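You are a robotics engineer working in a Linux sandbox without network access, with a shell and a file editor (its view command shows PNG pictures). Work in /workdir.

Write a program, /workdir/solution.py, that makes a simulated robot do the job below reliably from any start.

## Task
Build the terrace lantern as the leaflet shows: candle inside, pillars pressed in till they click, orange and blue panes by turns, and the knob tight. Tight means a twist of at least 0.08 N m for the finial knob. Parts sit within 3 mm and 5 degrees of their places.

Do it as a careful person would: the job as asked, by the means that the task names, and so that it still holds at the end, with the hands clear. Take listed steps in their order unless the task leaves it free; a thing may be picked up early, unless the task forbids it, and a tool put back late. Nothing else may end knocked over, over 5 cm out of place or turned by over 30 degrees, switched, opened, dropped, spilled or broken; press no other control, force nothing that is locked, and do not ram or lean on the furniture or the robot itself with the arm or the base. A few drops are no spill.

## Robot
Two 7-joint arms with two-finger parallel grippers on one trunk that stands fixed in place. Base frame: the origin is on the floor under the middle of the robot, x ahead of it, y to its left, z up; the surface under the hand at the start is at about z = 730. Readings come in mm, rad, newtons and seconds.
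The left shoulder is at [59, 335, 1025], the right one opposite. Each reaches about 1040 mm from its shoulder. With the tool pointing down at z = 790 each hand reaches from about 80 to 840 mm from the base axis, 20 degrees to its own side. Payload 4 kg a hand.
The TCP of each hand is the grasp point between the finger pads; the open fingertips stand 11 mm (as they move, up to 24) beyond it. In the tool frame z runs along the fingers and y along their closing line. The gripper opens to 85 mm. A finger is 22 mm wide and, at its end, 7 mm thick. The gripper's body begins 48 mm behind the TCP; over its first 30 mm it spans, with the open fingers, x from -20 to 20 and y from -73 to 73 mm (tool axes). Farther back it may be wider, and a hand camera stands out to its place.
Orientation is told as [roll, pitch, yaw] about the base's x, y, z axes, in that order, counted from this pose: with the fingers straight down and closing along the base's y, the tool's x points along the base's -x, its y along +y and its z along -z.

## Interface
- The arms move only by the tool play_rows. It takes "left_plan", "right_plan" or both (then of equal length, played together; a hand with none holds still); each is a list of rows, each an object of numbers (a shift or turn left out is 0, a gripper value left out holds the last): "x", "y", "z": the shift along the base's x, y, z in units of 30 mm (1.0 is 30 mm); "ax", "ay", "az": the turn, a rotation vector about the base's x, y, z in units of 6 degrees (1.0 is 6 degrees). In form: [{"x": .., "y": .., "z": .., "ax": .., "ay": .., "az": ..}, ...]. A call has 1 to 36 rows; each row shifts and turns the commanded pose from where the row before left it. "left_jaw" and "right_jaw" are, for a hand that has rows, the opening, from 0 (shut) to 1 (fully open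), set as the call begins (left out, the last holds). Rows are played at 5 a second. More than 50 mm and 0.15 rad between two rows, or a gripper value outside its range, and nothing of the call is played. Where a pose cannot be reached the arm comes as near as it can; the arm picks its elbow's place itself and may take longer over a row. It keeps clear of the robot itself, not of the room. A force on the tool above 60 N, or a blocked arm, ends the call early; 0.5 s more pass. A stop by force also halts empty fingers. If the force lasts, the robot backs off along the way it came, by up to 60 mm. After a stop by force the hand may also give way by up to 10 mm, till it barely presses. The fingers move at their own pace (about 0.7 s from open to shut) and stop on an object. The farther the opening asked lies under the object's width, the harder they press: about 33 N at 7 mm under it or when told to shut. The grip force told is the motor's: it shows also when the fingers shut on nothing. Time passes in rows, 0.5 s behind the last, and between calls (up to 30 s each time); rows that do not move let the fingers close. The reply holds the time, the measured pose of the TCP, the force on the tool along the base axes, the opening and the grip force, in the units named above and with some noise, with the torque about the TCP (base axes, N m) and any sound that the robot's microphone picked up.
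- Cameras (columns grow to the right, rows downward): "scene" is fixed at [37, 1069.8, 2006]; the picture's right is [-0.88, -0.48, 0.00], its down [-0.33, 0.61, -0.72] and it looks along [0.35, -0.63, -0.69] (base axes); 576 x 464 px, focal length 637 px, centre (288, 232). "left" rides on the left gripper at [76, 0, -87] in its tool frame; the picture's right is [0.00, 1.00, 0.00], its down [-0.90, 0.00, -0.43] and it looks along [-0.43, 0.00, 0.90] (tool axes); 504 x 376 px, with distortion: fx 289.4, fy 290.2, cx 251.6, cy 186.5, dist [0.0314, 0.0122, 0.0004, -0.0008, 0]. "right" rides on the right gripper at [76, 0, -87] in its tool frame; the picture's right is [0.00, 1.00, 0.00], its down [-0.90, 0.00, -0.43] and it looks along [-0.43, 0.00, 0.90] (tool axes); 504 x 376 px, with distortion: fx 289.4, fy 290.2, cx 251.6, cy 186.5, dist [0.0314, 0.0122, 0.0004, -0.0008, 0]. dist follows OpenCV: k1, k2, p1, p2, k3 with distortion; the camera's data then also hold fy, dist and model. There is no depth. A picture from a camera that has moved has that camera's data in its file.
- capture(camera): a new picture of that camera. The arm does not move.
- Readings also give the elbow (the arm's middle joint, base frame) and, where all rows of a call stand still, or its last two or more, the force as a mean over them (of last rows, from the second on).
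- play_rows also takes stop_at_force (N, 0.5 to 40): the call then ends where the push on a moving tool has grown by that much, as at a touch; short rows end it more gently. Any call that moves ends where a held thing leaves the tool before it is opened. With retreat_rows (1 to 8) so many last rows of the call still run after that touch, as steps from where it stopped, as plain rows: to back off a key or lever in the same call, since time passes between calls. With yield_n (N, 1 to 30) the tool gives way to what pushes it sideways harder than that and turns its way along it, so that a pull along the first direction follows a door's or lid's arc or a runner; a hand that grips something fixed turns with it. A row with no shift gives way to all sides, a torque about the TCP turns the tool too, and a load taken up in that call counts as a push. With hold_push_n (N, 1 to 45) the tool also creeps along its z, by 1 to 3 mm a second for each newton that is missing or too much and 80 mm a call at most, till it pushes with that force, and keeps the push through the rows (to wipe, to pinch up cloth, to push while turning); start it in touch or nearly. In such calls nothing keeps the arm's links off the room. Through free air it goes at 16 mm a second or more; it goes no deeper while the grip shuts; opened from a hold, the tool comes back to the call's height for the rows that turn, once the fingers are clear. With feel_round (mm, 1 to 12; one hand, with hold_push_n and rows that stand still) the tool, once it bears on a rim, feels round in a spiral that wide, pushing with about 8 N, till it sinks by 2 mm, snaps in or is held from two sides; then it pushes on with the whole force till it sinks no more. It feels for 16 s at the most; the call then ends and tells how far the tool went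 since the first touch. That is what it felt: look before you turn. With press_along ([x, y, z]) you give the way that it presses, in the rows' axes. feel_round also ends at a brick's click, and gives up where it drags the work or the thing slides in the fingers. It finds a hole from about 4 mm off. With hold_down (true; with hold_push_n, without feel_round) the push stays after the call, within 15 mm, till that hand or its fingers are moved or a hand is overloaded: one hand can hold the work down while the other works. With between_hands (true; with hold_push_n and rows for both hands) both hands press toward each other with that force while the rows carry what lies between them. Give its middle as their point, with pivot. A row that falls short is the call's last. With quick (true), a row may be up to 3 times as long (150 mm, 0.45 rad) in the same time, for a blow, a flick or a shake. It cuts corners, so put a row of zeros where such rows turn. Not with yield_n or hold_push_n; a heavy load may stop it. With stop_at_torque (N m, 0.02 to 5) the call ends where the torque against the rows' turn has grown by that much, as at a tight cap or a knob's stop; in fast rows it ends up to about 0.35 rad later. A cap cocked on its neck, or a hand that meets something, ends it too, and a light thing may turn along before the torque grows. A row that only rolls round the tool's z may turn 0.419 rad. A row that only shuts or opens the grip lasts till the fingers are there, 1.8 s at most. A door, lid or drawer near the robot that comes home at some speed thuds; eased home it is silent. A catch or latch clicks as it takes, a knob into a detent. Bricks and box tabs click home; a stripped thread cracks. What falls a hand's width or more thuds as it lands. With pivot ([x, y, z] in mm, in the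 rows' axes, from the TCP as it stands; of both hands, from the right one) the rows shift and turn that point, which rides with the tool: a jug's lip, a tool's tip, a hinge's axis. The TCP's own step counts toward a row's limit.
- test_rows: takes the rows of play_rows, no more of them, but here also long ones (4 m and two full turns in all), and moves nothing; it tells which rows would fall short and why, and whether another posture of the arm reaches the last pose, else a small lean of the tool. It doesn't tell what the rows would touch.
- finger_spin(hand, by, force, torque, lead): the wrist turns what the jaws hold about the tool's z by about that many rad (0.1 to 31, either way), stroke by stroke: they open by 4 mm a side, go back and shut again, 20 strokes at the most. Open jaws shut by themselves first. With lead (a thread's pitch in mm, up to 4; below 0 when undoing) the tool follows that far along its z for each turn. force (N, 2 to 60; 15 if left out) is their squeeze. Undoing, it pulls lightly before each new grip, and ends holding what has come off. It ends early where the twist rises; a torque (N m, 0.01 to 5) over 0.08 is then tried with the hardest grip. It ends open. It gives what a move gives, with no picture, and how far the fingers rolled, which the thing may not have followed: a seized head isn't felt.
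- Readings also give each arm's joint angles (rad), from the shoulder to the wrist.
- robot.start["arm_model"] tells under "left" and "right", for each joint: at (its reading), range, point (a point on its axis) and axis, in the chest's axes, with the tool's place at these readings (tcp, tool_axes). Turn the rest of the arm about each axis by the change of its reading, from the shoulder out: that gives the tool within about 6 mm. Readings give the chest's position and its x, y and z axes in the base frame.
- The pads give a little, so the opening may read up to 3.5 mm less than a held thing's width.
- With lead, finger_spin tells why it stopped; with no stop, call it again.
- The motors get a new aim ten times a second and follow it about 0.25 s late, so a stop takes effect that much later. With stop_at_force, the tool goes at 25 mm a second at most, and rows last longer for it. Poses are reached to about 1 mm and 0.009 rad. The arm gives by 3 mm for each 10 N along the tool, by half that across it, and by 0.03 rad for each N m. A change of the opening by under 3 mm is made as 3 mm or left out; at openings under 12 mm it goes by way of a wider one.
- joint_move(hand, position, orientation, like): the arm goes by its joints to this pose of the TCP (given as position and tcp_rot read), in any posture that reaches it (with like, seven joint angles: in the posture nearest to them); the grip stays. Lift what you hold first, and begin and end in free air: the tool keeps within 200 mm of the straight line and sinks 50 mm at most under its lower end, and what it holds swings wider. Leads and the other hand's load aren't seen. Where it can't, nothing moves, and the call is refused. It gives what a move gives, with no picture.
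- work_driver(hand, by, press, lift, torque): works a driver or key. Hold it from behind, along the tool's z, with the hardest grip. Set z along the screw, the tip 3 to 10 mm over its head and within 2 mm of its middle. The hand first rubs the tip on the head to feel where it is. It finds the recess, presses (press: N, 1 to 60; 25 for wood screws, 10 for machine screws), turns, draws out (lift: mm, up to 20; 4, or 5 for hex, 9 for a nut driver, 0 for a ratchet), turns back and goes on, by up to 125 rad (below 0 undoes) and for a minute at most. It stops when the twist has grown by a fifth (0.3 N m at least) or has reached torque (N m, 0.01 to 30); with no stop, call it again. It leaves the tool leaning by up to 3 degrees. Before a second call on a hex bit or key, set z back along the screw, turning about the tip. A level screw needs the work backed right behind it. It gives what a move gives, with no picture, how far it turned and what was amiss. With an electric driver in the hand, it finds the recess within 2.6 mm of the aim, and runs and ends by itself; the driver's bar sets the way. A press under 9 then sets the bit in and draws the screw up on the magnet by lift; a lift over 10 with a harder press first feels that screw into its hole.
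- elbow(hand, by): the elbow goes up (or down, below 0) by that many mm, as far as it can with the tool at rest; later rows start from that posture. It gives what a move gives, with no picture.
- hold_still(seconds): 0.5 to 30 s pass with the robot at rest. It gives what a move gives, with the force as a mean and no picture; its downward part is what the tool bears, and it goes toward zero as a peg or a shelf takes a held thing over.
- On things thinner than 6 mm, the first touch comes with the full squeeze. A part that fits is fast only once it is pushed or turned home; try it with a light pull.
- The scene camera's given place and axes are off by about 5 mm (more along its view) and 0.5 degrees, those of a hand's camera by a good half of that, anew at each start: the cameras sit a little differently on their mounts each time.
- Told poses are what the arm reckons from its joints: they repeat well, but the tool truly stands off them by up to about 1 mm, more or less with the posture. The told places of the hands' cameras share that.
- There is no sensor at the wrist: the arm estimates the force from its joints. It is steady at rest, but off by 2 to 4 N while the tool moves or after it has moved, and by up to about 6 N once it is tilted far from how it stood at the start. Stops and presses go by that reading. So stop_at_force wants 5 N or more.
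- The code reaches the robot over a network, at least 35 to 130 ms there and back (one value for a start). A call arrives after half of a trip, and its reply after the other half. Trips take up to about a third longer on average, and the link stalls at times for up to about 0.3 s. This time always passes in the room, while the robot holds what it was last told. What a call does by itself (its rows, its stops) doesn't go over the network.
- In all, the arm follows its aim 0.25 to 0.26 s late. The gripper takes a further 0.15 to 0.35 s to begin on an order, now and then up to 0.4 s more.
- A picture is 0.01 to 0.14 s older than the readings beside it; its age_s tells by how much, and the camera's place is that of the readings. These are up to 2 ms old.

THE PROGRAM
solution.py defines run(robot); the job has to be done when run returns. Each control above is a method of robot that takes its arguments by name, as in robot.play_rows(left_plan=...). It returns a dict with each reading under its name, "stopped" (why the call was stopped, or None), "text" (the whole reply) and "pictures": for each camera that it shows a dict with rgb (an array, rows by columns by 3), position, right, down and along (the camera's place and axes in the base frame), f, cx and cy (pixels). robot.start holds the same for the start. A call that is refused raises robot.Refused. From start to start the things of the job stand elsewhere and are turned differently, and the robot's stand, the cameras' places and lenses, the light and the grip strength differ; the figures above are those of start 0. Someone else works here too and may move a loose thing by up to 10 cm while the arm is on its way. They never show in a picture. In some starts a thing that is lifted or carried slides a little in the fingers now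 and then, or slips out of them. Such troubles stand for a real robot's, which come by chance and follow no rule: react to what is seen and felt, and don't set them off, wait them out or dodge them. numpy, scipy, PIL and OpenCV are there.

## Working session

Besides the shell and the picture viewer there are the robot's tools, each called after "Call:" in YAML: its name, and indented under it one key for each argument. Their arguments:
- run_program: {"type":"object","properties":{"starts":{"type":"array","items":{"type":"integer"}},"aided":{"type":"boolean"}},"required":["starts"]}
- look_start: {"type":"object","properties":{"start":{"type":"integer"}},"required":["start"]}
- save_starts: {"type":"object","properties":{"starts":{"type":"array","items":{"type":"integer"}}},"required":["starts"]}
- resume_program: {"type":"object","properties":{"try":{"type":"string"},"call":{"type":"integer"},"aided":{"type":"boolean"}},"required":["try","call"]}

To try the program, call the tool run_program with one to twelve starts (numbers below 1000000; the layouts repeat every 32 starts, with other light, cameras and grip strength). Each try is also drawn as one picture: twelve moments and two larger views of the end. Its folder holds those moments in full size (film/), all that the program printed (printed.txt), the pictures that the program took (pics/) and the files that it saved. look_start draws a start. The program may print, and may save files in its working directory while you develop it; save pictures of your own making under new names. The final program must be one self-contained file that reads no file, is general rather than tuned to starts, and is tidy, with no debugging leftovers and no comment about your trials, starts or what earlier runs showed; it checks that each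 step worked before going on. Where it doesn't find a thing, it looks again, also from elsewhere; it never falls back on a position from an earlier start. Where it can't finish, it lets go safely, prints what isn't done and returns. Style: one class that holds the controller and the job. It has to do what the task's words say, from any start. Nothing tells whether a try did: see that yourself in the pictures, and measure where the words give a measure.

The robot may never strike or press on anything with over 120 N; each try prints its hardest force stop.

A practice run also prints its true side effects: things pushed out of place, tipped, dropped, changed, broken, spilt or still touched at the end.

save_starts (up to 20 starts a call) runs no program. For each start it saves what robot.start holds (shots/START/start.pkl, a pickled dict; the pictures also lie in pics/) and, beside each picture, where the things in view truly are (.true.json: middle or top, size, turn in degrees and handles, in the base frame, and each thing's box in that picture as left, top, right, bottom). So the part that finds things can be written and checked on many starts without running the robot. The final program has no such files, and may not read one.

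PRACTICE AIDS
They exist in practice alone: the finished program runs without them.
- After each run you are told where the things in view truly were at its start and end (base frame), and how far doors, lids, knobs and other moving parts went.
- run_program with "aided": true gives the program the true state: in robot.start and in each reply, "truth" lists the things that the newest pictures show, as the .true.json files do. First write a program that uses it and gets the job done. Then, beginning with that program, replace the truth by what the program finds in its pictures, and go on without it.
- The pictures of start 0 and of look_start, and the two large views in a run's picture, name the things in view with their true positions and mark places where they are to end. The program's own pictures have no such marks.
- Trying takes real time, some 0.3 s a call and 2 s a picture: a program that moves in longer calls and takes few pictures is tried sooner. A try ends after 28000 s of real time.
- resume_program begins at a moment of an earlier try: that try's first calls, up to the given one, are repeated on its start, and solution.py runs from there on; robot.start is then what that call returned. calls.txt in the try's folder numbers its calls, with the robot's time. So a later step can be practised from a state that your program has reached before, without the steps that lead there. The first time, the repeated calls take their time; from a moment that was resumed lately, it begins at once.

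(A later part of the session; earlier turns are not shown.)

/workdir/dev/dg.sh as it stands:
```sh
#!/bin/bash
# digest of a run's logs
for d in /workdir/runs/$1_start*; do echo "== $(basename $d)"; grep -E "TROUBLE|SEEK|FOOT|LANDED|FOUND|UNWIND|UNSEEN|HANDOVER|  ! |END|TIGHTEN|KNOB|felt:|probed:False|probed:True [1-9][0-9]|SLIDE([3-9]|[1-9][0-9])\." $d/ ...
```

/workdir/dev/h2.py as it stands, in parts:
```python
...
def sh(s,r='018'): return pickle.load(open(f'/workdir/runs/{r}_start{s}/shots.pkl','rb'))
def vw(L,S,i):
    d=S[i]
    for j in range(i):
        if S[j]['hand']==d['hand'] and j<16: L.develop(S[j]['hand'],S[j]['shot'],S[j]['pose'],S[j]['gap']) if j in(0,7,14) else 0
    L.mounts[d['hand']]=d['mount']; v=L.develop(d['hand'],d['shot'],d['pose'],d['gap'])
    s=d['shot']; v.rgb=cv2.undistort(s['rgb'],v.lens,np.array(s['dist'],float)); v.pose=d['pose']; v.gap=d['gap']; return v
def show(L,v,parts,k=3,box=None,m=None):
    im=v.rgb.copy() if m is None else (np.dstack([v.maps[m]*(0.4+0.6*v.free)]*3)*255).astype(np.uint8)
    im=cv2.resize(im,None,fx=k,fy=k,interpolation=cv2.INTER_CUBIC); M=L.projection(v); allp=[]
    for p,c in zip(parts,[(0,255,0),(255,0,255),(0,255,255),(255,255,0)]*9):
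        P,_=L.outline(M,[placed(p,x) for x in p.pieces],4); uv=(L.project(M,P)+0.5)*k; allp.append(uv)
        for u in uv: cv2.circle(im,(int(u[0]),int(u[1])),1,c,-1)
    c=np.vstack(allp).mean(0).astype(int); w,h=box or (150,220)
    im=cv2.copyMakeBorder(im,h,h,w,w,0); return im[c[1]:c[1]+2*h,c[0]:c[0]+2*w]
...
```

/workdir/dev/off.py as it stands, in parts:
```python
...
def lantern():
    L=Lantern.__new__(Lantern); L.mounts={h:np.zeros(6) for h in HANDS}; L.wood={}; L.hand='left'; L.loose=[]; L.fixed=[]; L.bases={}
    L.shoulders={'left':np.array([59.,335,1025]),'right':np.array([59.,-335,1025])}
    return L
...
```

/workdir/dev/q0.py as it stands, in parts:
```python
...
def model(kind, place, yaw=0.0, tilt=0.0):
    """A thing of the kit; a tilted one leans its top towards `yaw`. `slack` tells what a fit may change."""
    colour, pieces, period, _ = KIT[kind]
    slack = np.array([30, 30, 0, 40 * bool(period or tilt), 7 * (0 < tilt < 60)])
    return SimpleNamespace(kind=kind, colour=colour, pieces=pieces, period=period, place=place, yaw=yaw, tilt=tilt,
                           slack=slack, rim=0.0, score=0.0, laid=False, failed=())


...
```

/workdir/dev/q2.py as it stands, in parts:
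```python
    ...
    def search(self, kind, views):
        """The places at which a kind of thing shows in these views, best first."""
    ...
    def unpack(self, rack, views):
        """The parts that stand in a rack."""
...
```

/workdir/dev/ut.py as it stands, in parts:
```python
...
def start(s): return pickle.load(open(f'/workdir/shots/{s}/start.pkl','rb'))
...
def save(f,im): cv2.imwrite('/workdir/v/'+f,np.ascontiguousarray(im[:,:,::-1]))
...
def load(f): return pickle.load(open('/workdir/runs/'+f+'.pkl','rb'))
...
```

Call:
run_program:
  starts: [268,269,270,271,272,273,274,275,276,277,278,279]

```text
start 268: the program ran to its end; ended at 1036 s after 660 calls; force stops 0; side effects: none; picture: runs/034_start268/film.png
truly, at the start (base frame, mm): candle cup middle [749.0, 190.0, 756.0], turned -90.0 degrees; candle middle [749.0, 265.0, 770.0], turned -90.0 degrees; orange glass pane middle [639.0, 280.0, 797.0], turned 0.0 degrees; blue glass pane middle [639.0, 204.0, 797.0], turned 0.0 degrees; orange glass pane middle [639.0, 242.0, 797.0], turned 0.0 degrees; blue glass pane middle [639.0, 166.0, 797.0], turned 0.0 degrees; orange glass pane middle [639.0, 128.0, 797.0], turned 0.0 degrees; blue glass pane middle [639.0, 90.0, 797.0], turned 0.0 degrees; lantern roof middle [768.0, -244.0, 786.0], turned 2.0 degrees; copper cowl middle [591.0, 34.0, 749.0], turned -129.0 degrees; lantern pillar middle [614.0, -145.0, 799.0], turned -90.0 degrees; lantern pillar middle [614.0, -205.0, 799.0], turned -90.0 degrees; lantern pillar middle [614.0, -265.0, 799.0], turned -90.0 degrees; lantern pillar middle [674.0, -145.0, 799.0], turned -90.0 degrees; lantern pillar middle [674.0, -205.0, 799.0], turned -90.0 degrees; lantern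 pillar middle [674.0, -265.0, 799.0], turned -90.0 degrees
truly, at the end (base frame, mm): candle cup middle [743.0, -11.0, 760.0], turned -76.0 degrees; candle middle [744.0, -11.0, 778.0], turned -106.0 degrees; orange glass pane middle [719.0, 34.0, 801.0], turned 29.0 degrees; blue glass pane middle [693.0, -9.0, 801.0], turned 90.0 degrees; orange glass pane middle [718.0, -53.0, 801.0], turned -31.0 degrees; blue glass pane middle [767.0, -54.0, 801.0], turned 29.0 degrees; orange glass pane middle [794.0, -12.0, 801.0], turned -90.0 degrees; blue glass pane middle [769.0, 33.0, 801.0], turned -31.0 degrees; lantern roof middle [743.0, -10.0, 888.0], turned 27.0 degrees; copper cowl middle [743.0, -10.0, 916.0], turned -133.0 degrees; lantern pillar middle [794.0, 18.0, 804.0], turned -91.0 degrees; lantern pillar middle [743.0, -68.0, 804.0], turned -75.0 degrees; lantern pillar middle [744.0, 48.0, 804.0], turned -76.0 degrees; lantern pillar middle [793.0, -40.0, 804.0], turned -91.0 degrees; lantern pillar middle [693.0, -39.0, 804.0], turned -91.0 degrees; lantern pillar middle [694.0, 19.0, 804.0], turned -76.0 degrees

start 269: the program ran to its end; ended at 998 s after 614 calls; force stops 0; side effects: none; picture: runs/034_start269/film.png
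truly, at the start (base frame, mm): candle cup middle [559.0, 332.0, 751.0], turned 10.0 degrees; candle middle [749.0, 315.0, 770.0], turned -90.0 degrees; orange glass pane middle [639.0, 330.0, 797.0], turned 0.0 degrees; blue glass pane middle [639.0, 254.0, 797.0], turned 0.0 degrees; orange glass pane middle [639.0, 292.0, 797.0], turned 0.0 degrees; blue glass pane middle [639.0, 216.0, 797.0], turned 0.0 degrees; orange glass pane middle [639.0, 178.0, 797.0], turned 0.0 degrees; blue glass pane middle [639.0, 140.0, 797.0], turned 0.0 degrees; lantern roof middle [778.0, -214.0, 786.0], turned -157.0 degrees; copper cowl middle [749.0, 165.0, 749.0], turned -90.0 degrees; lantern pillar middle [614.0, -95.0, 799.0], turned -90.0 degrees; lantern pillar middle [614.0, -155.0, 799.0], turned -90.0 degrees; lantern pillar middle [614.0, -215.0, 799.0], turned -90.0 degrees; lantern pillar middle [674.0, -95.0, 799.0], turned -90.0 degrees; lantern pillar middle [674.0, -155.0, 799.0], turned -90.0 degrees; lantern pillar middle [674.0, -215.0, 799.0], turned -90.0 degrees
truly, at the end (base frame, mm): orange glass pane middle [720.0, 84.0, 801.0], turned 29.0 degrees; blue glass pane middle [693.0, 41.0, 801.0], turned -91.0 degrees; blue glass pane middle [769.0, 83.0, 801.0], turned -31.0 degrees; lantern roof middle [744.0, 40.0, 888.0], turned -153.0 degrees; copper cowl middle [744.0, 40.0, 916.0], turned -94.0 degrees; lantern pillar middle [745.0, 98.0, 804.0], turned -91.0 degrees; lantern pillar middle [694.0, 70.0, 804.0], turned -91.0 degrees; lantern pillar middle [795.0, 68.0, 804.0], turned -92.0 degrees; lantern pillar middle [693.0, 12.0, 804.0], turned -77.0 degrees; finial knob middle [744.0, 40.0, 936.0], turned 20.0 degrees

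start 270: the program ran to its end; ended at 935 s after 592 calls; force stops 0; side effects: none; picture: runs/034_start270/film.png
truly, at the start (base frame, mm): candle cup middle [867.0, 53.0, 756.0], turned 88.0 degrees; candle middle [749.0, 365.0, 770.0], turned -90.0 degrees; orange glass pane middle [639.0, 380.0, 797.0], turned 0.0 degrees; blue glass pane middle [639.0, 304.0, 797.0], turned 0.0 degrees; orange glass pane middle [639.0, 342.0, 797.0], turned 0.0 degrees; blue glass pane middle [639.0, 266.0, 797.0], turned 0.0 degrees; orange glass pane middle [639.0, 228.0, 797.0], turned 0.0 degrees; blue glass pane middle [639.0, 190.0, 797.0], turned 0.0 degrees; lantern roof middle [773.0, -137.0, 786.0], turned 76.0 degrees; copper cowl middle [562.0, 271.0, 746.0], turned 120.0 degrees; lantern pillar middle [614.0, -45.0, 799.0], turned -90.0 degrees; lantern pillar middle [614.0, -105.0, 799.0], turned -90.0 degrees; lantern pillar middle [614.0, -165.0, 799.0], turned -90.0 degrees; lantern pillar middle [674.0, -45.0, 799.0], turned -90.0 degrees; lantern pillar middle [674.0, -105.0, 799.0], turned -90.0 degrees; lantern pillar middle [674.0, -165.0, 799.0], turned -90.0 degrees
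truly, at the end (base frame, mm): orange glass pane middle [719.0, 134.0, 801.0], turned 30.0 degrees; blue glass pane middle [693.0, 90.0, 801.0], turned -90.0 degrees; blue glass pane middle [769.0, 133.0, 801.0], turned -30.0 degrees; lantern roof middle [743.0, 90.0, 888.0], turned 89.0 degrees; copper cowl middle [743.0, 91.0, 916.0], turned 153.0 degrees; lantern pillar middle [794.0, 119.0, 804.0], turned -67.0 degrees; lantern pillar middle [744.0, 148.0, 804.0], turned -76.0 degrees; lantern pillar middle [693.0, 119.0, 804.0], turned -60.0 degrees; finial knob middle [743.0, 90.0, 936.0], turned 42.0 degrees

start 271: the program ran to its end; ended at 1004 s after 623 calls; force stops 0; side effects: none; picture: runs/034_start271/film.png
truly, at the start (base frame, mm): candle cup middle [699.0, 290.0, 756.0], turned -90.0 degrees; candle middle [699.0, 365.0, 770.0], turned -90.0 degrees; orange glass pane middle [589.0, 380.0, 797.0], turned 0.0 degrees; blue glass pane middle [589.0, 304.0, 797.0], turned 0.0 degrees; orange glass pane middle [589.0, 342.0, 797.0], turned 0.0 degrees; blue glass pane middle [589.0, 266.0, 797.0], turned 0.0 degrees; orange glass pane middle [589.0, 228.0, 797.0], turned 0.0 degrees; blue glass pane middle [589.0, 190.0, 797.0], turned 0.0 degrees; lantern roof middle [744.0, -151.0, 786.0], turned -117.0 degrees; copper cowl middle [509.0, 236.0, 744.0], turned -158.0 degrees; lantern pillar middle [564.0, -45.0, 799.0], turned -90.0 degrees; lantern pillar middle [564.0, -105.0, 799.0], turned -90.0 degrees; lantern pillar middle [564.0, -165.0, 799.0], turned -90.0 degrees; lantern pillar middle [624.0, -45.0, 799.0], turned -90.0 degrees; lantern pillar middle [624.0, -105.0, 799.0], turned -90.0 degrees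; lantern pillar middle [624.0, -165.0, 799.0], turned -90.0 degrees
truly, at the end (base frame, mm): orange glass pane middle [668.0, 134.0, 801.0], turned 30.0 degrees; blue glass pane middle [718.0, 134.0, 801.0], turned -30.0 degrees; lantern roof middle [693.0, 90.0, 888.0], turned -88.0 degrees; copper cowl middle [693.0, 91.0, 916.0], turned -175.0 degrees; lantern pillar middle [743.0, 119.0, 804.0], turned -75.0 degrees; lantern pillar middle [693.0, 148.0, 804.0], turned -61.0 degrees; lantern pillar middle [643.0, 119.0, 804.0], turned -75.0 degrees; finial knob middle [693.0, 90.0, 936.0], turned 149.0 degrees

start 272: the program ran to its end; ended at 1046 s after 671 calls; force stops 0; side effects: none; picture: runs/034_start272/film.png
truly, at the start (base frame, mm): candle cup middle [559.0, 115.0, 751.0], turned -86.0 degrees; candle middle [749.0, 315.0, 770.0], turned -90.0 degrees; orange glass pane middle [639.0, 330.0, 797.0], turned 0.0 degrees; blue glass pane middle [639.0, 254.0, 797.0], turned 0.0 degrees; orange glass pane middle [639.0, 292.0, 797.0], turned 0.0 degrees; blue glass pane middle [639.0, 216.0, 797.0], turned 0.0 degrees; orange glass pane middle [639.0, 178.0, 797.0], turned 0.0 degrees; blue glass pane middle [639.0, 140.0, 797.0], turned 0.0 degrees; lantern roof middle [796.0, -199.0, 786.0], turned -57.0 degrees; copper cowl middle [749.0, 165.0, 749.0], turned -90.0 degrees; lantern pillar middle [614.0, -95.0, 799.0], turned -90.0 degrees; lantern pillar middle [614.0, -155.0, 799.0], turned -90.0 degrees; lantern pillar middle [614.0, -215.0, 799.0], turned -90.0 degrees; lantern pillar middle [674.0, -95.0, 799.0], turned -90.0 degrees; lantern pillar middle [674.0, -155.0, 799.0], turned -90.0 degrees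; lantern pillar middle [674.0, -215.0, 799.0], turned -90.0 degrees
truly, at the end (base frame, mm): orange glass pane middle [719.0, 84.0, 801.0], turned 30.0 degrees; blue glass pane middle [693.0, 41.0, 801.0], turned -90.0 degrees; blue glass pane middle [768.0, 84.0, 801.0], turned -30.0 degrees; lantern roof middle [743.0, 40.0, 888.0], turned -30.0 degrees; copper cowl middle [743.0, 40.0, 916.0], turned -90.0 degrees; lantern pillar middle [794.0, 69.0, 804.0], turned -88.0 degrees; lantern pillar middle [744.0, 98.0, 804.0], turned -91.0 degrees; lantern pillar middle [693.0, 11.0, 804.0], turned -76.0 degrees; lantern pillar middle [693.0, 69.0, 804.0], turned -75.0 degrees; finial knob middle [743.0, 40.0, 936.0], turned 103.0 degrees

start 273: the program ran to its end; ended at 907 s after 561 calls; force stops 0; side effects: none; picture: runs/034_start273/film.png
truly, at the start (base frame, mm): candle cup middle [749.0, 340.0, 756.0], turned -90.0 degrees; candle middle [749.0, 415.0, 770.0], turned -90.0 degrees; orange glass pane middle [639.0, 430.0, 797.0], turned 0.0 degrees; blue glass pane middle [639.0, 354.0, 797.0], turned 0.0 degrees; orange glass pane middle [639.0, 392.0, 797.0], turned 0.0 degrees; blue glass pane middle [639.0, 316.0, 797.0], turned 0.0 degrees; orange glass pane middle [639.0, 278.0, 797.0], turned 0.0 degrees; blue glass pane middle [639.0, 240.0, 797.0], turned 0.0 degrees; lantern roof middle [803.0, -66.0, 786.0], turned -128.0 degrees; copper cowl middle [749.0, 265.0, 749.0], turned -90.0 degrees; lantern pillar middle [614.0, 5.0, 799.0], turned -90.0 degrees; lantern pillar middle [614.0, -55.0, 799.0], turned -90.0 degrees; lantern pillar middle [614.0, -115.0, 799.0], turned -90.0 degrees; lantern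 pillar middle [674.0, 5.0, 799.0], turned -90.0 degrees; lantern pillar middle [674.0, -55.0, 799.0], turned -90.0 degrees; lantern pillar middle [674.0, -115.0, 799.0], turned -90.0 degrees
truly, at the end (base frame, mm): blue glass pane middle [694.0, 139.0, 801.0], turned -90.0 degrees; blue glass pane middle [770.0, 182.0, 801.0], turned -30.0 degrees; orange glass pane middle [720.0, 183.0, 801.0], turned 30.0 degrees; lantern roof middle [744.0, 139.0, 888.0], turned -152.0 degrees; copper cowl middle [744.0, 138.0, 916.0], turned -76.0 degrees; lantern pillar middle [795.0, 167.0, 804.0], turned -75.0 degrees; lantern pillar middle [694.0, 168.0, 804.0], turned -65.0 degrees; lantern pillar middle [745.0, 197.0, 804.0], turned -75.0 degrees; lantern pillar middle [694.0, 110.0, 804.0], turned -90.0 degrees; finial knob middle [744.0, 139.0, 936.0], turned 150.0 degrees

start 274: the program ran to its end; ended at 897 s after 562 calls; force stops 0; side effects: none; picture: runs/034_start274/film.png
truly, at the start (base frame, mm): candle cup middle [524.0, -12.0, 756.0], turned -163.0 degrees; candle middle [699.0, 215.0, 770.0], turned -90.0 degrees; orange glass pane middle [589.0, 230.0, 797.0], turned 0.0 degrees; blue glass pane middle [589.0, 154.0, 797.0], turned 0.0 degrees; orange glass pane middle [589.0, 192.0, 797.0], turned 0.0 degrees; blue glass pane middle [589.0, 116.0, 797.0], turned 0.0 degrees; orange glass pane middle [589.0, 78.0, 797.0], turned 0.0 degrees; blue glass pane middle [589.0, 40.0, 797.0], turned 0.0 degrees; lantern roof middle [734.0, -275.0, 786.0], turned -90.0 degrees; copper cowl middle [699.0, 65.0, 749.0], turned -90.0 degrees; lantern pillar middle [564.0, -195.0, 799.0], turned -90.0 degrees; lantern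 pillar middle [564.0, -255.0, 799.0], turned -90.0 degrees; lantern pillar middle [564.0, -315.0, 799.0], turned -90.0 degrees; lantern pillar middle [624.0, -195.0, 799.0], turned -90.0 degrees; lantern pillar middle [624.0, -255.0, 799.0], turned -90.0 degrees; lantern pillar middle [624.0, -315.0, 799.0], turned -90.0 degrees
truly, at the end (base frame, mm): blue glass pane middle [644.0, -61.0, 801.0], turned 89.0 degrees; orange glass pane middle [670.0, -17.0, 801.0], turned 29.0 degrees; blue glass pane middle [720.0, -18.0, 801.0], turned -31.0 degrees; lantern roof middle [694.0, -62.0, 888.0], turned -91.0 degrees; copper cowl middle [694.0, -62.0, 916.0], turned -93.0 degrees; lantern pillar middle [643.0, -89.0, 804.0], turned -90.0 degrees; lantern pillar middle [644.0, -31.0, 804.0], turned -91.0 degrees; lantern pillar middle [745.0, -33.0, 804.0], turned -91.0 degrees; lantern pillar middle [695.0, -3.0, 804.0], turned -77.0 degrees; finial knob middle [694.0, -62.0, 936.0], turned 11.0 degrees

start 275: the program ran to its end; ended at 315 s after 182 calls; force stops 0; side effects: none; picture: runs/034_start275/film.png
truly, at the start (base frame, mm): candle cup middle [749.0, 190.0, 756.0], turned -90.0 degrees; candle middle [749.0, 265.0, 770.0], turned -90.0 degrees; orange glass pane middle [639.0, 280.0, 797.0], turned 0.0 degrees; blue glass pane middle [639.0, 204.0, 797.0], turned 0.0 degrees; orange glass pane middle [639.0, 242.0, 797.0], turned 0.0 degrees; blue glass pane middle [639.0, 166.0, 797.0], turned 0.0 degrees; orange glass pane middle [639.0, 128.0, 797.0], turned 0.0 degrees; blue glass pane middle [639.0, 90.0, 797.0], turned 0.0 degrees; lantern roof middle [780.0, -258.0, 786.0], turned -171.0 degrees;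 copper cowl middle [844.0, -71.0, 749.0], turned -7.0 degrees; lantern pillar middle [614.0, -145.0, 799.0], turned -90.0 degrees; lantern pillar middle [614.0, -205.0, 799.0], turned -90.0 degrees; lantern pillar middle [614.0, -265.0, 799.0], turned -90.0 degrees; lantern pillar middle [674.0, -145.0, 799.0], turned -90.0 degrees; lantern pillar middle [674.0, -205.0, 799.0], turned -90.0 degrees; lantern pillar middle [674.0, -265.0, 799.0], turned -90.0 degrees
truly, at the end (base frame, mm): candle cup middle [744.0, -11.0, 760.0], turned -75.0 degrees; candle middle [744.0, -10.0, 778.0], turned -105.0 degrees; orange glass pane middle [639.0, 280.0, 797.0], turned 0.0 degrees; blue glass pane middle [639.0, 204.0, 797.0], turned 0.0 degrees; orange glass pane middle [639.0, 242.0, 797.0], turned 0.0 degrees; blue glass pane middle [639.0, 166.0, 797.0], turned 0.0 degrees; orange glass pane middle [639.0, 128.0, 797.0], turned 0.0 degrees; blue glass pane middle [639.0, 90.0, 797.0], turned 0.0 degrees; lantern roof middle [780.0, -258.0, 786.0], turned -171.0 degrees; copper cowl middle [844.0, -71.0, 749.0], turned -7.0 degrees; lantern pillar middle [614.0, -145.0, 799.0], turned -90.0 degrees; lantern pillar middle [614.0, -205.0, 799.0], turned -90.0 degrees; lantern pillar middle [614.0, -265.0, 799.0], turned -90.0 degrees; lantern pillar middle [674.0, -145.0, 799.0], turned -90.0 degrees; lantern pillar middle [674.0, -205.0, 799.0], turned -90.0 degrees; lantern pillar middle [674.0, -265.0, 799.0], turned -90.0 degrees
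Not done: pillar, pillar, pillar, pillar, pillar, pillar, orange pane, orange pane, orange pane, blue pane, blue pane, blue pane, roof, cowl, knob, tightening the knob (the hand does not get to its place).

start 276: the program ran to its end; ended at 958 s after 600 calls; force stops 0; side effects: none; picture: runs/034_start276/film.png
truly, at the start (base frame, mm): candle cup middle [620.0, 347.0, 756.0], turned 79.0 degrees; candle middle [799.0, 365.0, 770.0], turned -90.0 degrees; orange glass pane middle [689.0, 380.0, 797.0], turned 0.0 degrees; blue glass pane middle [689.0, 304.0, 797.0], turned 0.0 degrees; orange glass pane middle [689.0, 342.0, 797.0], turned 0.0 degrees; blue glass pane middle [689.0, 266.0, 797.0], turned 0.0 degrees; orange glass pane middle [689.0, 228.0, 797.0], turned 0.0 degrees; blue glass pane middle [689.0, 190.0, 797.0], turned 0.0 degrees; lantern roof middle [871.0, -112.0, 786.0], turned -76.0 degrees; copper cowl middle [614.0, 150.0, 747.0], turned -17.0 degrees; lantern pillar middle [664.0, -45.0, 799.0], turned -90.0 degrees; lantern pillar middle [664.0, -105.0, 799.0], turned -90.0 degrees; lantern pillar middle [664.0, -165.0, 799.0], turned -90.0 degrees; lantern pillar middle [724.0, -45.0, 799.0], turned -90.0 degrees; lantern pillar middle [724.0, -105.0, 799.0], turned -90.0 degrees; lantern pillar middle [724.0, -165.0, 799.0], turned -90.0 degrees
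truly, at the end (base frame, mm): orange glass pane middle [770.0, 134.0, 801.0], turned 29.0 degrees; blue glass pane middle [744.0, 91.0, 801.0], turned -91.0 degrees; blue glass pane middle [819.0, 133.0, 801.0], turned -31.0 degrees; lantern roof middle [793.0, 90.0, 888.0], turned -91.0 degrees; copper cowl middle [793.0, 91.0, 916.0], turned 15.0 degrees; lantern pillar middle [795.0, 148.0, 804.0], turned -77.0 degrees; lantern pillar middle [845.0, 118.0, 804.0], turned -77.0 degrees; lantern pillar middle [743.0, 62.0, 804.0], turned -91.0 degrees; lantern pillar middle [744.0, 120.0, 804.0], turned -91.0 degrees; finial knob middle [793.0, 90.0, 936.0], turned 26.0 degrees

start 277: the program ran to its end; ended at 887 s after 546 calls; force stops 0; side effects: none; picture: runs/034_start277/film.png
truly, at the start (base frame, mm): candle cup middle [699.0, 340.0, 756.0], turned -90.0 degrees; candle middle [699.0, 415.0, 770.0], turned -90.0 degrees; orange glass pane middle [589.0, 430.0, 797.0], turned 0.0 degrees; blue glass pane middle [589.0, 354.0, 797.0], turned 0.0 degrees; orange glass pane middle [589.0, 392.0, 797.0], turned 0.0 degrees; blue glass pane middle [589.0, 316.0, 797.0], turned 0.0 degrees; orange glass pane middle [589.0, 278.0, 797.0], turned 0.0 degrees; blue glass pane middle [589.0, 240.0, 797.0], turned 0.0 degrees; lantern roof middle [734.0, -75.0, 786.0], turned -90.0 degrees; copper cowl middle [699.0, 265.0, 749.0], turned -90.0 degrees; lantern pillar middle [564.0, 5.0, 799.0], turned -90.0 degrees; lantern pillar middle [564.0, -55.0, 799.0], turned -90.0 degrees; lantern pillar middle [564.0, -115.0, 799.0], turned -90.0 degrees; lantern pillar middle [624.0, 5.0, 799.0], turned -90.0 degrees; lantern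 pillar middle [624.0, -55.0, 799.0], turned -90.0 degrees; lantern pillar middle [624.0, -115.0, 799.0], turned -90.0 degrees
truly, at the end (base frame, mm): blue glass pane middle [644.0, 140.0, 801.0], turned -91.0 degrees; orange glass pane middle [670.0, 184.0, 801.0], turned 29.0 degrees; blue glass pane middle [720.0, 183.0, 801.0], turned -31.0 degrees; lantern roof middle [694.0, 140.0, 888.0], turned -93.0 degrees; copper cowl middle [694.0, 139.0, 916.0], turned -89.0 degrees; lantern pillar middle [745.0, 168.0, 804.0], turned -61.0 degrees; lantern pillar middle [695.0, 198.0, 804.0], turned -58.0 degrees; lantern pillar middle [644.0, 169.0, 804.0], turned -61.0 degrees; finial knob middle [694.0, 140.0, 936.0], turned 20.0 degrees

start 278: the program crashed; ended at 359 s after 223 calls; force stops 0; side effects: none; picture: runs/034_start278/film.png
truly, at the start (base frame, mm): candle cup middle [699.0, 190.0, 756.0], turned -90.0 degrees; candle middle [699.0, 265.0, 770.0], turned -90.0 degrees; orange glass pane middle [589.0, 280.0, 797.0], turned 0.0 degrees; blue glass pane middle [589.0, 204.0, 797.0], turned 0.0 degrees; orange glass pane middle [589.0, 242.0, 797.0], turned 0.0 degrees; blue glass pane middle [589.0, 166.0, 797.0], turned 0.0 degrees; orange glass pane middle [589.0, 128.0, 797.0], turned 0.0 degrees; blue glass pane middle [589.0, 90.0, 797.0], turned 0.0 degrees; lantern roof middle [734.0, -225.0, 786.0], turned -90.0 degrees; copper cowl middle [515.0, 149.0, 748.0], turned 117.0 degrees; lantern pillar middle [564.0, -145.0, 799.0], turned -90.0 degrees; lantern pillar middle [564.0, -205.0, 799.0], turned -90.0 degrees; lantern pillar middle [564.0, -265.0, 799.0], turned -90.0 degrees; lantern pillar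 middle [624.0, -145.0, 799.0], turned -90.0 degrees; lantern pillar middle [624.0, -205.0, 799.0], turned -90.0 degrees; lantern pillar middle [624.0, -265.0, 799.0], turned -90.0 degrees
truly, at the end (base frame, mm): orange glass pane middle [589.0, 280.0, 797.0], turned 0.0 degrees; blue glass pane middle [589.0, 204.0, 797.0], turned 0.0 degrees; orange glass pane middle [668.0, 33.0, 801.0], turned 30.0 degrees; blue glass pane middle [589.0, 166.0, 797.0], turned 0.0 degrees; orange glass pane middle [743.0, -10.0, 801.0], turned 90.0 degrees; blue glass pane middle [589.0, 90.0, 797.0], turned 0.0 degrees; lantern roof middle [734.0, -225.0, 786.0], turned -90.0 degrees; copper cowl middle [515.0, 149.0, 747.0], turned 118.0 degrees; lantern pillar middle [744.0, 19.0, 804.0], turned -75.0 degrees; lantern pillar middle [744.0, -39.0, 804.0], turned -74.0 degrees; lantern pillar middle [644.0, -40.0, 804.0], turned -75.0 degrees; lantern pillar middle [694.0, 48.0, 804.0], turned -75.0 degrees; lantern pillar middle [644.0, 18.0, 804.0], turned -90.0 degrees; finial knob middle [532.0, -39.0, 757.0], turned -151.0 degrees; lantern base middle [694.0, -10.0, 755.0], turned -90.0 degrees; lantern work board middle [679.0, -10.0, 747.0], turned -90.0 degrees
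Traceback (most recent call last):
  File "solution.py", line 1340, in run
    Dev(robot).run()
    ~~~~~~~~~~~~~~^^
  File "solution.py", line 1337, in run
    try: super().run()
         ~~~~~~~~~~~^^
  File "solution.py", line 1231, in run
    self.build(goals)
    ~~~~~~~~~~^^^^^^^
  File "solution.py", line 1204, in build
    self.carry(self.next_move(self.missing(goals)) or self.review(self.missing(goals)[0].kind))
                                                      ~~~~~~~~~~~^^^^^^^^^^^^^^^^^^^^^^^^^^^^^
  File "solution.py", line 1192, in review
    part = max((part for part in self.loose if part.kind == kind), key=fallen)
ValueError: max() iterable argument is empty

start 279: the program ran to its end; ended at 937 s after 598 calls; force stops 0; side effects: none; picture: runs/034_start279/film.png
truly, at the start (base frame, mm): candle cup middle [506.0, 245.0, 750.0], turned 104.0 degrees; candle middle [722.0, 395.0, 770.0], turned -81.0 degrees; orange glass pane middle [589.0, 380.0, 797.0], turned 0.0 degrees; blue glass pane middle [589.0, 304.0, 797.0], turned 0.0 degrees; orange glass pane middle [589.0, 342.0, 797.0], turned 0.0 degrees; blue glass pane middle [589.0, 266.0, 797.0], turned 0.0 degrees; orange glass pane middle [589.0, 228.0, 797.0], turned 0.0 degrees; blue glass pane middle [589.0, 190.0, 797.0], turned 0.0 degrees; lantern roof middle [757.0, -146.0, 786.0], turned 18.0 degrees; copper cowl middle [521.0, 320.0, 749.0], turned 105.0 degrees; lantern pillar middle [564.0, -45.0, 799.0], turned -90.0 degrees; lantern pillar middle [564.0, -105.0, 799.0], turned -90.0 degrees; lantern pillar middle [564.0, -165.0, 799.0], turned -90.0 degrees; lantern pillar middle [624.0, -45.0, 799.0], turned -90.0 degrees; lantern pillar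 middle [624.0, -105.0, 799.0], turned -90.0 degrees; lantern pillar middle [624.0, -165.0, 799.0], turned -90.0 degrees
truly, at the end (base frame, mm): blue glass pane middle [643.0, 91.0, 801.0], turned -90.0 degrees; orange glass pane middle [667.0, 47.0, 801.0], turned -30.0 degrees; blue glass pane middle [718.0, 46.0, 801.0], turned 30.0 degrees; lantern roof middle [693.0, 90.0, 888.0], turned 31.0 degrees; copper cowl middle [692.0, 91.0, 916.0], turned 105.0 degrees; lantern pillar middle [643.0, 61.0, 804.0], turned -89.0 degrees; lantern pillar middle [743.0, 61.0, 804.0], turned -105.0 degrees; lantern pillar middle [693.0, 32.0, 804.0], turned -90.0 degrees; lantern pillar middle [643.0, 119.0, 804.0], turned -89.0 degrees; finial knob middle [693.0, 90.0, 936.0], turned 41.0 degrees
```

```bash
cd /workdir/dev; ./dg.sh 034 210 | grep -v "probed:True" | grep -v "went since"
```

```text
== 034_start268
54   SEEK candle None #16
78   FOUND [749. 265. 770.] y0 t0 s0.81
418 oranE r89/30>0/30 #28 d[-0.5  1. ] s0.95 gap45.6/40N #29 FOOT-1.0@[-1.  -0.4] #30 FOOT-1.2@[-1.2 -0.7] #31 FOOT-1.8@[-1.1  0.7] #32 FOOT-1.2@[-0.5 -1.8] #33 FOOT-1.6@[-0.6  2.3] end[ 1.1  1.3 11.9] LANDED:T
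490     ! l [631.8 164.7 955.1] ['stopped in row 4 (left hand): the held thing left the tool
494 TROUBLE blue l-0/25>-30/25 #38 d[-1.6 -1. ] s1.00 gap2.8/36N RECOVER gap0.0 at[632. 165. 955.] LANDED:False #39 d[-0.3  0.6] s1.00 stopped in row 4 (left hand): the held thing left the tool
584 blue r1/35>90/35 #43 d[-0.7 -0.1] s1.00 gap2.8/36N at[ 0.4  0.6 12.6] #44 SLIDE12.8 end[ 0.4  0.6 12.6]
671 knob r-30/50>165/-40 #48 d[2.  0.3] s0.98 gap23.5/41N flip #49 under[0.5 0.9] #50 KNOB[-1.8  0.2 -0.4] at[0.3 0.3 0.8] end[0.3 0.3 0.8] flip
1028 TIGHTEN right 25 90 #51 ........###.#....!..##...#!!!#.!.
1036 END cpu 37
== 034_start269
254 pill l-30/30>-15/30 #21 d[0.  0.7] s0.97 gap10.1/31N at[ 0.1 -0.  10.4] #22 SLIDE-1.6 RIM[ 0.1 -0.  10.4] felt:True c end[-0.2 -0.4 -0.6]
422 oranE l-90/30>-0/30 #27 d[-0.1  2.6] s1.00 gap45.6/31N #28 FOOT2.2@[-0.9 -0. ] #29 FOOT-2.6@[-4.3 -0.1] #30 FOOT-1.4@[-3.3  0.2] end[-2.  -1.   9.9] LANDED:True
654 knob l-30/50>120/-40 #40 d[-0.3 -0.7] s0.98 gap23.8/32N flip #41 under[0.3 1.6] #42 KNOB[-0.4  0.2 -1.1] at[ 0.3 -0.6  0.8] end[ 0.3 -0.6  0.8] flip
992 TIGHTEN left 25 90 #43 ...........#...###.....###.#.
998 END cpu 35
== 034_start270
341 oranE l-90/25>0/25 #24 d[-0.7  2.1] s0.80 gap45.6/30N #25 FOOT-0.6@[-1.4  0.2] end[-0.2 -0.4 10.9] LANDED:True
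557     ! l [617.6 106.4 781.2] ['stopped in row 3 (left hand): the held thing left the tool
564 TROUBLE cowl l-44/16>-30/16 #35 d[-1.   0.6] s1.00 gap43.5/29N RECOVER gap29.6 at[618. 106. 781.] LANDED:False #36 d[-1.  -3.8] s1.00 stopped in row 3 (left hand): the held thing left the tool
658 knob l-30/50>135/-40 #40 d[-2.1  2.1] s0.98 gap23.6/30N flip #41 under[-0.   0.4] #42 KNOB[ 0.  -0.1 -1.5] at[ 0.4 -0.7  2. ] #43 SLIDE1.4 end[ 0.4 -0.7  2. ] flip
930 TIGHTEN left 25 120 #44 ......#.....#.......!.#
935 END cpu 48
== 034_start271
689 knob r78/50>-105/-40 #36 d[-2.4  0.9] s0.95 gap23.6/41N flip #37 under[0.6 1.6] #38 KNOB[-0.8 -0.1 -0.1] at[ 0.2 -0.3  0.9] end[ 0.2 -0.3  0.9] flip
999 TIGHTEN left 15 120 #39 ......#...#.....#...!!!#!!!!!
1004 END cpu 31
== 034_start272
55   SEEK candle None #16
78   FOUND [749. 315. 770.] y0 t0 s0.85
144   SEEK candle [749.4598037  315.37425371 770.        ] #22
150   FOUND [834. 274. 770.] y0 t0 s1.00
150 cand l0/20>-15/20 #21 UNSEEN
237 pill l-30/25>-30/25 #26 d[-0.5 -0.2] s0.78 gap9.9/29N at[-0.3 -0.3 10.4] #27 SLIDE-1.9 RIM[-0.3 -0.3 10.4] felt:True  F16:0c end[ 0.1 -0.5 -0.8]
406 oranE l-90/30>0/30 #32 d[-0.3  1.7] s0.79 gap45.5/29N #33 FOOT3.0@[-1.3  0.3] #34 FOOT-3.6@[-6.1  0.2] #35 FOOT-1.2@[-3.6  0.3] end[-2.3 -0.3 10.4] LANDED:True
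664 knob l16/50>-165/-40 #47 d[-1.2  1.3] s0.97 gap23.8/29N flip #48 under[0.2 1.2] #49 KNOB[-0.3 -0.5  0.8] at[-0.  -1.3  0.2] end[-0.  -1.3  0.2] flip
1040 TIGHTEN left 25 90 #50 #...........#..#.##...#.#.#!#.!!!!!
1046 END cpu 34
== 034_start273
337 oranE l92/25>-0/25 #24 d[-1.6  0.6] s0.99 gap45.6/22N #25 FOOT1.0@[-0.8  0.1] #26 FOOT-0.6@[-2.8 -0. ] end[-1.6  0.3 10.8] LANDED:True
601 knob r67/50>-120/-40 #38 d[-1.2 -0.8] s0.97 gap23.6/21N flip #39 under[ 1.6 -0.8] #40 KNOB[-0.9 -0.2 -2. ] at[-0.3 -0.2  5.8] #41 SLIDE1.8 RIM[-0.3 -0.2  5.8] felt:True end[-3.8 -2.4  2. ] flip
902 TIGHTEN left 20 120 #42 ...............##..#!#!.#
907 END cpu 29
== 034_start274
260 pill r15/16>15/16 #23 d[0.6 0.4] s0.74 gap9.7/25N at[ 0.1 -0.4 13.7] #24 SLIDE15.2  F16:1c end[ 0.8  0.1 12.2]
314 pill r15/16>15/16 #26 d[0.8 0.5] s0.83 gap9.7/25N at[ 0.3  0.  13.9] #27 SLIDE14.5  F16:2c end[ 0.8  0.3 12.5]
560 knob l-60/50>120/-40 #37 d[-1.4 -0.1] s0.97 gap23.5/25N flip #38 under[ 0.4 -0.5] #39 KNOB[-0.9  0.5 -0.7] at[0.2 0.3 0.9] end[0.2 0.3 0.9] flip
891 TIGHTEN right 15 120 #40 .#....###.#...#...#######!##
896 END cpu 33
== 034_start275
134     ! r [828.6 -81.9 891.2] ['right hand OOR: row 16 (row 16: joint 1 at its end
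136   UNWIND
147     ! r [827.9 -79.3 890.5] ['right hand OOR: row 10 (row 10: joint 1 at its end
149 TROUBLE ~cowl r15/30>60/30 the hand does not get to its place
153   UNWIND
164     ! r [828.4 -78.  890.8] ['right hand OOR: row 10 (row 10: joint 1 at its end
167 TROUBLE ~cowl r15/30>60/30 the hand does not get to its place
171   UNWIND
182     ! r [827.8 -80.  890.6] ['right hand OOR: row 10 (row 10: joint 1 at its end
185 TROUBLE ~cowl r15/30>60/30 the hand does not get to its place
189   UNWIND
200     ! r [827.6 -78.8 890.4] ['right hand OOR: row 10 (row 10: joint 1 at its end
202 TROUBLE ~cowl r15/30>60/30 the hand does not get to its place
206   UNWIND
217     ! r [827.2 -79.5 890.6] ['right hand OOR: row 10 (row 10: joint 1 at its end
220 TROUBLE ~cowl r15/30>60/30 the hand does not get to its place
224   UNWIND
235     ! r [827.3 -79.8 891.2] ['right hand OOR: row 10 (row 10: joint 1 at its end
237 TROUBLE ~cowl r15/30>60/30 the hand does not get to its place
241   UNWIND
252     ! r [826.2 -79.4 891. ] ['right hand OOR: row 10 (row 10: joint 1 at its end
255 TROUBLE ~cowl r15/30>60/30 the hand does not get to its place
259   UNWIND
270     ! r [827.7 -79.2 890.2] ['right hand OOR: row 10 (row 10: joint 1 at its end
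272 TROUBLE ~cowl r15/30>60/30 the hand does not get to its place
276   UNWIND
287     ! r [829.5 -80.6 891. ] ['right hand OOR: row 10 (row 10: joint 1 at its end
290 TROUBLE ~cowl r15/30>60/30 the hand does not get to its place
294   UNWIND
306     ! r [827.5 -79.4 891.1] ['right hand OOR: row 10 (row 10: joint 1 at its end
309 TROUBLE ~cowl r15/30>60/30 the hand does not get to its place
315 END cpu 30
== 034_start276
328 pill l-45/35>-45/35 #24 d[ 0.4 -0.3] s1.00 gap9.8/24N at[ 0.5 -0.3 11.2] #25 SLIDE-0.3 RIM[ 0.5 -0.3 11.2] felt:True c end[ 0.1 -0.2 -0.8]
360 oranE l-90/30>0/30 #26 d[0.2 0.8] s1.00 gap45.6/24N #27 FOOT-1.4@[-2.2  0.1] end[-0.6 -0.6 11.2] LANDED:True
625 knob l-30/50>135/-40 #38 d[1.2 0.8] s0.97 gap23.8/24N flip #39 under[0.4 1.3] #40 KNOB[-0.2 -0.4 -1.2] at[ 0.1 -1.3  1.4] end[ 0.1 -1.3  1.4] flip
952 TIGHTEN left 30 90 #41 .!..#.........#.#........##.#!
958 END cpu 35
== 034_start277
497     ! l [731.3 -72.7 842.1] ['stopped in row 5 (left hand): the held thing left the tool
503 TROUBLE roof l-30/25>-30/25 #31 d[-0.1  1.9] s0.99 gap27.5/28N RECOVER gap16.0 at[731. -73. 842.] LANDED:False #32 d[-0.4  0.3] s0.99 stopped in row 5 (left hand): the held thing left the tool
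599 knob l-30/50>135/-40 #36 d[-0.3  0.3] s0.98 gap23.6/28N flip #37 under[ 0.2 -0.5] #38 KNOB[ 0.3 -0.5 -0.7] at[0.4 0.6 1.8] #39 SLIDE1.2 end[0.4 0.6 1.8] flip
881 TIGHTEN left 15 120 #40 .................###!.!#
886 END cpu 33
== 034_start278
359 END cpu 27
== 034_start279
640 knob l-30/50>135/-40 #38 d[0.7 0.2] s1.00 gap23.7/31N flip #39 under[-0.3  0.8] #40 KNOB[ 0.4 -0.8 -1.5] at[ 0.1 -0.9  1.3] end[ 0.1 -0.9  1.3] flip
932 TIGHTEN left 15 120 #41 ..................#!#!!!!#!
937 END cpu 33
```

```bash
cd /workdir/dev; sed -n 1,14p ../runs/034_start275/log.txt | cut -c1-330; echo; grep -E "found|oran" ../runs/034_start278/log.txt | cut -c1-260; echo; grep -h found ../runs/0{26,27,29,31,34}_*/log.txt | awk '{print $(NF-1),$NF}' | sort | awk '{a[$1]++; if($2<m[$1]||!m[$1])m[$1]=$2} END{for(k in a)print k,a[k],m[k]}'; python3 - <<'E'
import pickle,numpy as np,glob
d=pickle.load(open(sorted(glob.glob('/workdir/shots/*/start.pkl'))[0],'rb'))
for h in ('left','right'):
    m=d['arm_model'][h]
    for k in ('at','range','point','axis'): print(h,k,np.round(m[k],2).tolist())
E
```

```text
27 base left [743.7  -9.1 755. ] 0.26 [ 0.6 -2.7 -2.9]
51 base right [743.3 -10.1 755. ] -0.06 [ 0.9 -0.4 -4.1]
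56 found roof(780,-259,y39,t0,s0.98) cup(749,190,y0,t0,s1.00) cand(749,266,y0,t0,s1.00) cowl(843,-71,y0,t0,s1.00) knob(628,-110,y444,t90,s0.98) ppppppbobboo 0.61
99 cup l-45/20>-30/20 #16 d[-0.1  0.7] s0.99 q0.2,-0.5,0.9,1.0 held[-0.1  0.6] gap38.4/31N at[ 0.7  0.  -0.2] end[ 0.7  0.  -0.2] q0.4,-0.5,0.8,0.3
125 cand l-15/20>-30/20 #17 d[ 0.1 -0.5] s0.79 q0.4,-0.5,0.7,0.6 held[ 0.3 -0.8] gap30.0/31N at[-0.1 -0.2  0. ] end[-0.1 -0.2  0. ] q0.4,-0.5,0.8,0.3
134     ! r [828.6 -81.9 891.2] ['right hand out of reach, approached as far as the arm can: row 16 (row 16: joint 1 at its end (1 is at the sho']
134     ! r [828.2 -81.8 890.8] ['right hand out of reach, approached as far as the arm can: row 1 (row 1: joint 1 at its end (1 is at the shoul']
135     ! r [829.6 -81.8 890.3] ['right hand out of reach, approached as far as the arm can: row 1 (row 1: joint 1 at its end (1 is at the shoul']
136     ! r [829.7 -81.7 890.8] ['right hand out of reach, approached as far as the arm can: row 1 (row 1: joint 1 at its end (1 is at the shoul']
136   UNWIND q1.7,1.6,1.2,-0.6
144   -> q2.1,0.7,0.4,-0.5 52.4
147     ! r [827.9 -79.3 890.5] ['right hand out of reach, approached as far as the arm can: row 10 (row 10: joint 1 at its end (1 is at the sho']
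148     ! r [828.8 -80.  890.9] ['right hand out of reach, approached as far as the arm can: row 1 (row 1: joint 1 at its end (1 is at the shoul']
148     ! r [829.5 -80.6 890.5] ['right hand out of reach, approached as far as the arm can: row 1 (row 1: joint 1 at its end (1 is at the shoul']

52 found roof(736,-226,y0,t0,s0.91) cup(700,190,y0,t0,s0.99) cand(700,266,y0,t0,s0.96) cowl(518,149,y181,t45,s1.00) knob(536,-39,y299,t90,s1.00) ppppppbobbob 0.13
328 oran r-1/45>90/45 #24 d[0.4 0.4] s0.95 q0.8,0.0,0.5,-1.1 held[ 0.5 -0.4] gap2.9/34N at[-0.5  1.1  1.8] end[-0.5  1.1  1.8] q-1.0,0.2,1.1,1.4
359 oran l3/20>30/20 #25 d[0.1 1.5] s0.86 q0.6,-0.4,0.5,0.1 held[0.5 0. ] gap2.9/35N at[ 0.  -0.7 -0.1] end[ 0.  -0.7 -0.1] q0.8,-0.4,1.0,-0.9

ppppppbobboo 50 0.34
ppppppbobbob 1 0.13
left at [-0.15, 0.32, -0.45, 1.47, 0.14, 1.38, 2.84]
left range [[-3.05, 3.05], [-2.2, 2.2], [-3.05, 3.05], [0.03, 2.53], [-3.05, 3.05], [-2.04, 2.04], [-3.05, 3.05]]
left point [[60.0, 330.0, -128.4], [59.2, 335.3, 0.0], [123.6, 351.3, 199.8], [187.2, 354.8, 400.4], [380.5, 286.7, 362.0], [479.6, 255.1, 342.0], [479.8, 254.7, 174.5]]
left axis [[0.0, 0.0, -1.0], [-0.15, 0.99, 0.0], [0.31, 0.05, 0.95], [0.28, 0.95, -0.14], [0.94, -0.3, -0.19], [0.3, 0.95, -0.0], [0.0, -0.0, -1.0]]
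right at [-0.02, 0.56, -0.66, 1.34, 0.34, 1.35, 2.5]
right range [[-3.05, 3.05], [-2.2, 2.2], [-3.05, 3.05], [0.03, 2.53], [-3.05, 3.05], [-2.04, 2.04], [-3.05, 3.05]]
right point [[60.0, -330.0, -128.4], [59.9, -335.4, 0.0], [171.8, -343.5, 178.1], [280.5, -340.2, 358.3], [439.8, -212.9, 314.7], [522.4, -150.7, 291.5], [522.2, -150.7, 124.1]]
right axis [[0.0, 0.0, 1.0], [0.02, 1.0, 0.0], [-0.53, 0.01, -0.85], [-0.51, 0.8, 0.33], [-0.78, -0.59, 0.22], [-0.6, 0.8, -0.0], [0.0, 0.0, 1.0]]
```

```bash
cd /workdir/dev; grep -h -A1 "def park" old/q1*.py | grep travel; cat ../runs/0{29,31,34}_*/log.txt | grep -oE "q-?[0-9]\.[0-9],-?[0-9]\.[0-9]" | tr -d q | awk -F, '{a=($1<0?-$1:$1); b=($2<0?-$2:$2); A[int(a*2.5)]++; B[int(b*2.5)]++} END{for(i=0;i<8;i++)print i*0.4, A[i]+0, B[i]+0}'; cat > i4.py <<'E'
from h2 import *
import re,sys
r,s='034',278
L=lantern(); S=sh(s,r); V=[vw(L,S,i) for i in (7,14,15)]
L.bases={'left':model('base',np.array([694,-10,755.]))}; L.fixed=[L.bases['left']]
racks=L.search('pane rack',V)[:3]
for k in racks:
    P=L.unpack(k,V); print(k.place.round(1),round(k.yaw,1),round(k.score,2),[(p.kind[0],p.place[:2].round().tolist(),round(p.score,2)) for p in P])
P=L.unpack(racks[0],V)
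save('a.png',np.vstack([np.hstack([show(L,v,P,k=2,box=(280,150),m=m) for m in (None,'orange','blue')]) for v in V[::2]]))
E
python3 i4.py
```

```text
0 706 657
0.4 397 472
0.8 75 52
1.2 15 18
1.6 17 17
2 11 1
2.4 0 3
2.8 0 1
[590.4 185.3 797. ] 90.0 0.66 [('b', [590.0, 90.0], np.float64(0.93)), ('o', [590.0, 128.0], np.float64(0.59)), ('b', [590.0, 166.0], np.float64(0.78)), ('b', [590.0, 204.0], np.float64(0.45)), ('o', [590.0, 241.0], np.float64(0.37)), ('b', [590.0, 280.0], np.float64(0.13))]
[590.4 147.5 797. ] 90.0 0.58 [('b', [591.0, 71.0], np.float64(0.02)), ('b', [590.0, 90.0], np.float64(0.93)), ('o', [591.0, 128.0], np.float64(0.62)), ('b', [591.0, 166.0], np.float64(0.75)), ('b', [590.0, 205.0], np.float64(0.51)), ('o', [590.0, 243.0], np.float64(0.45))]
```

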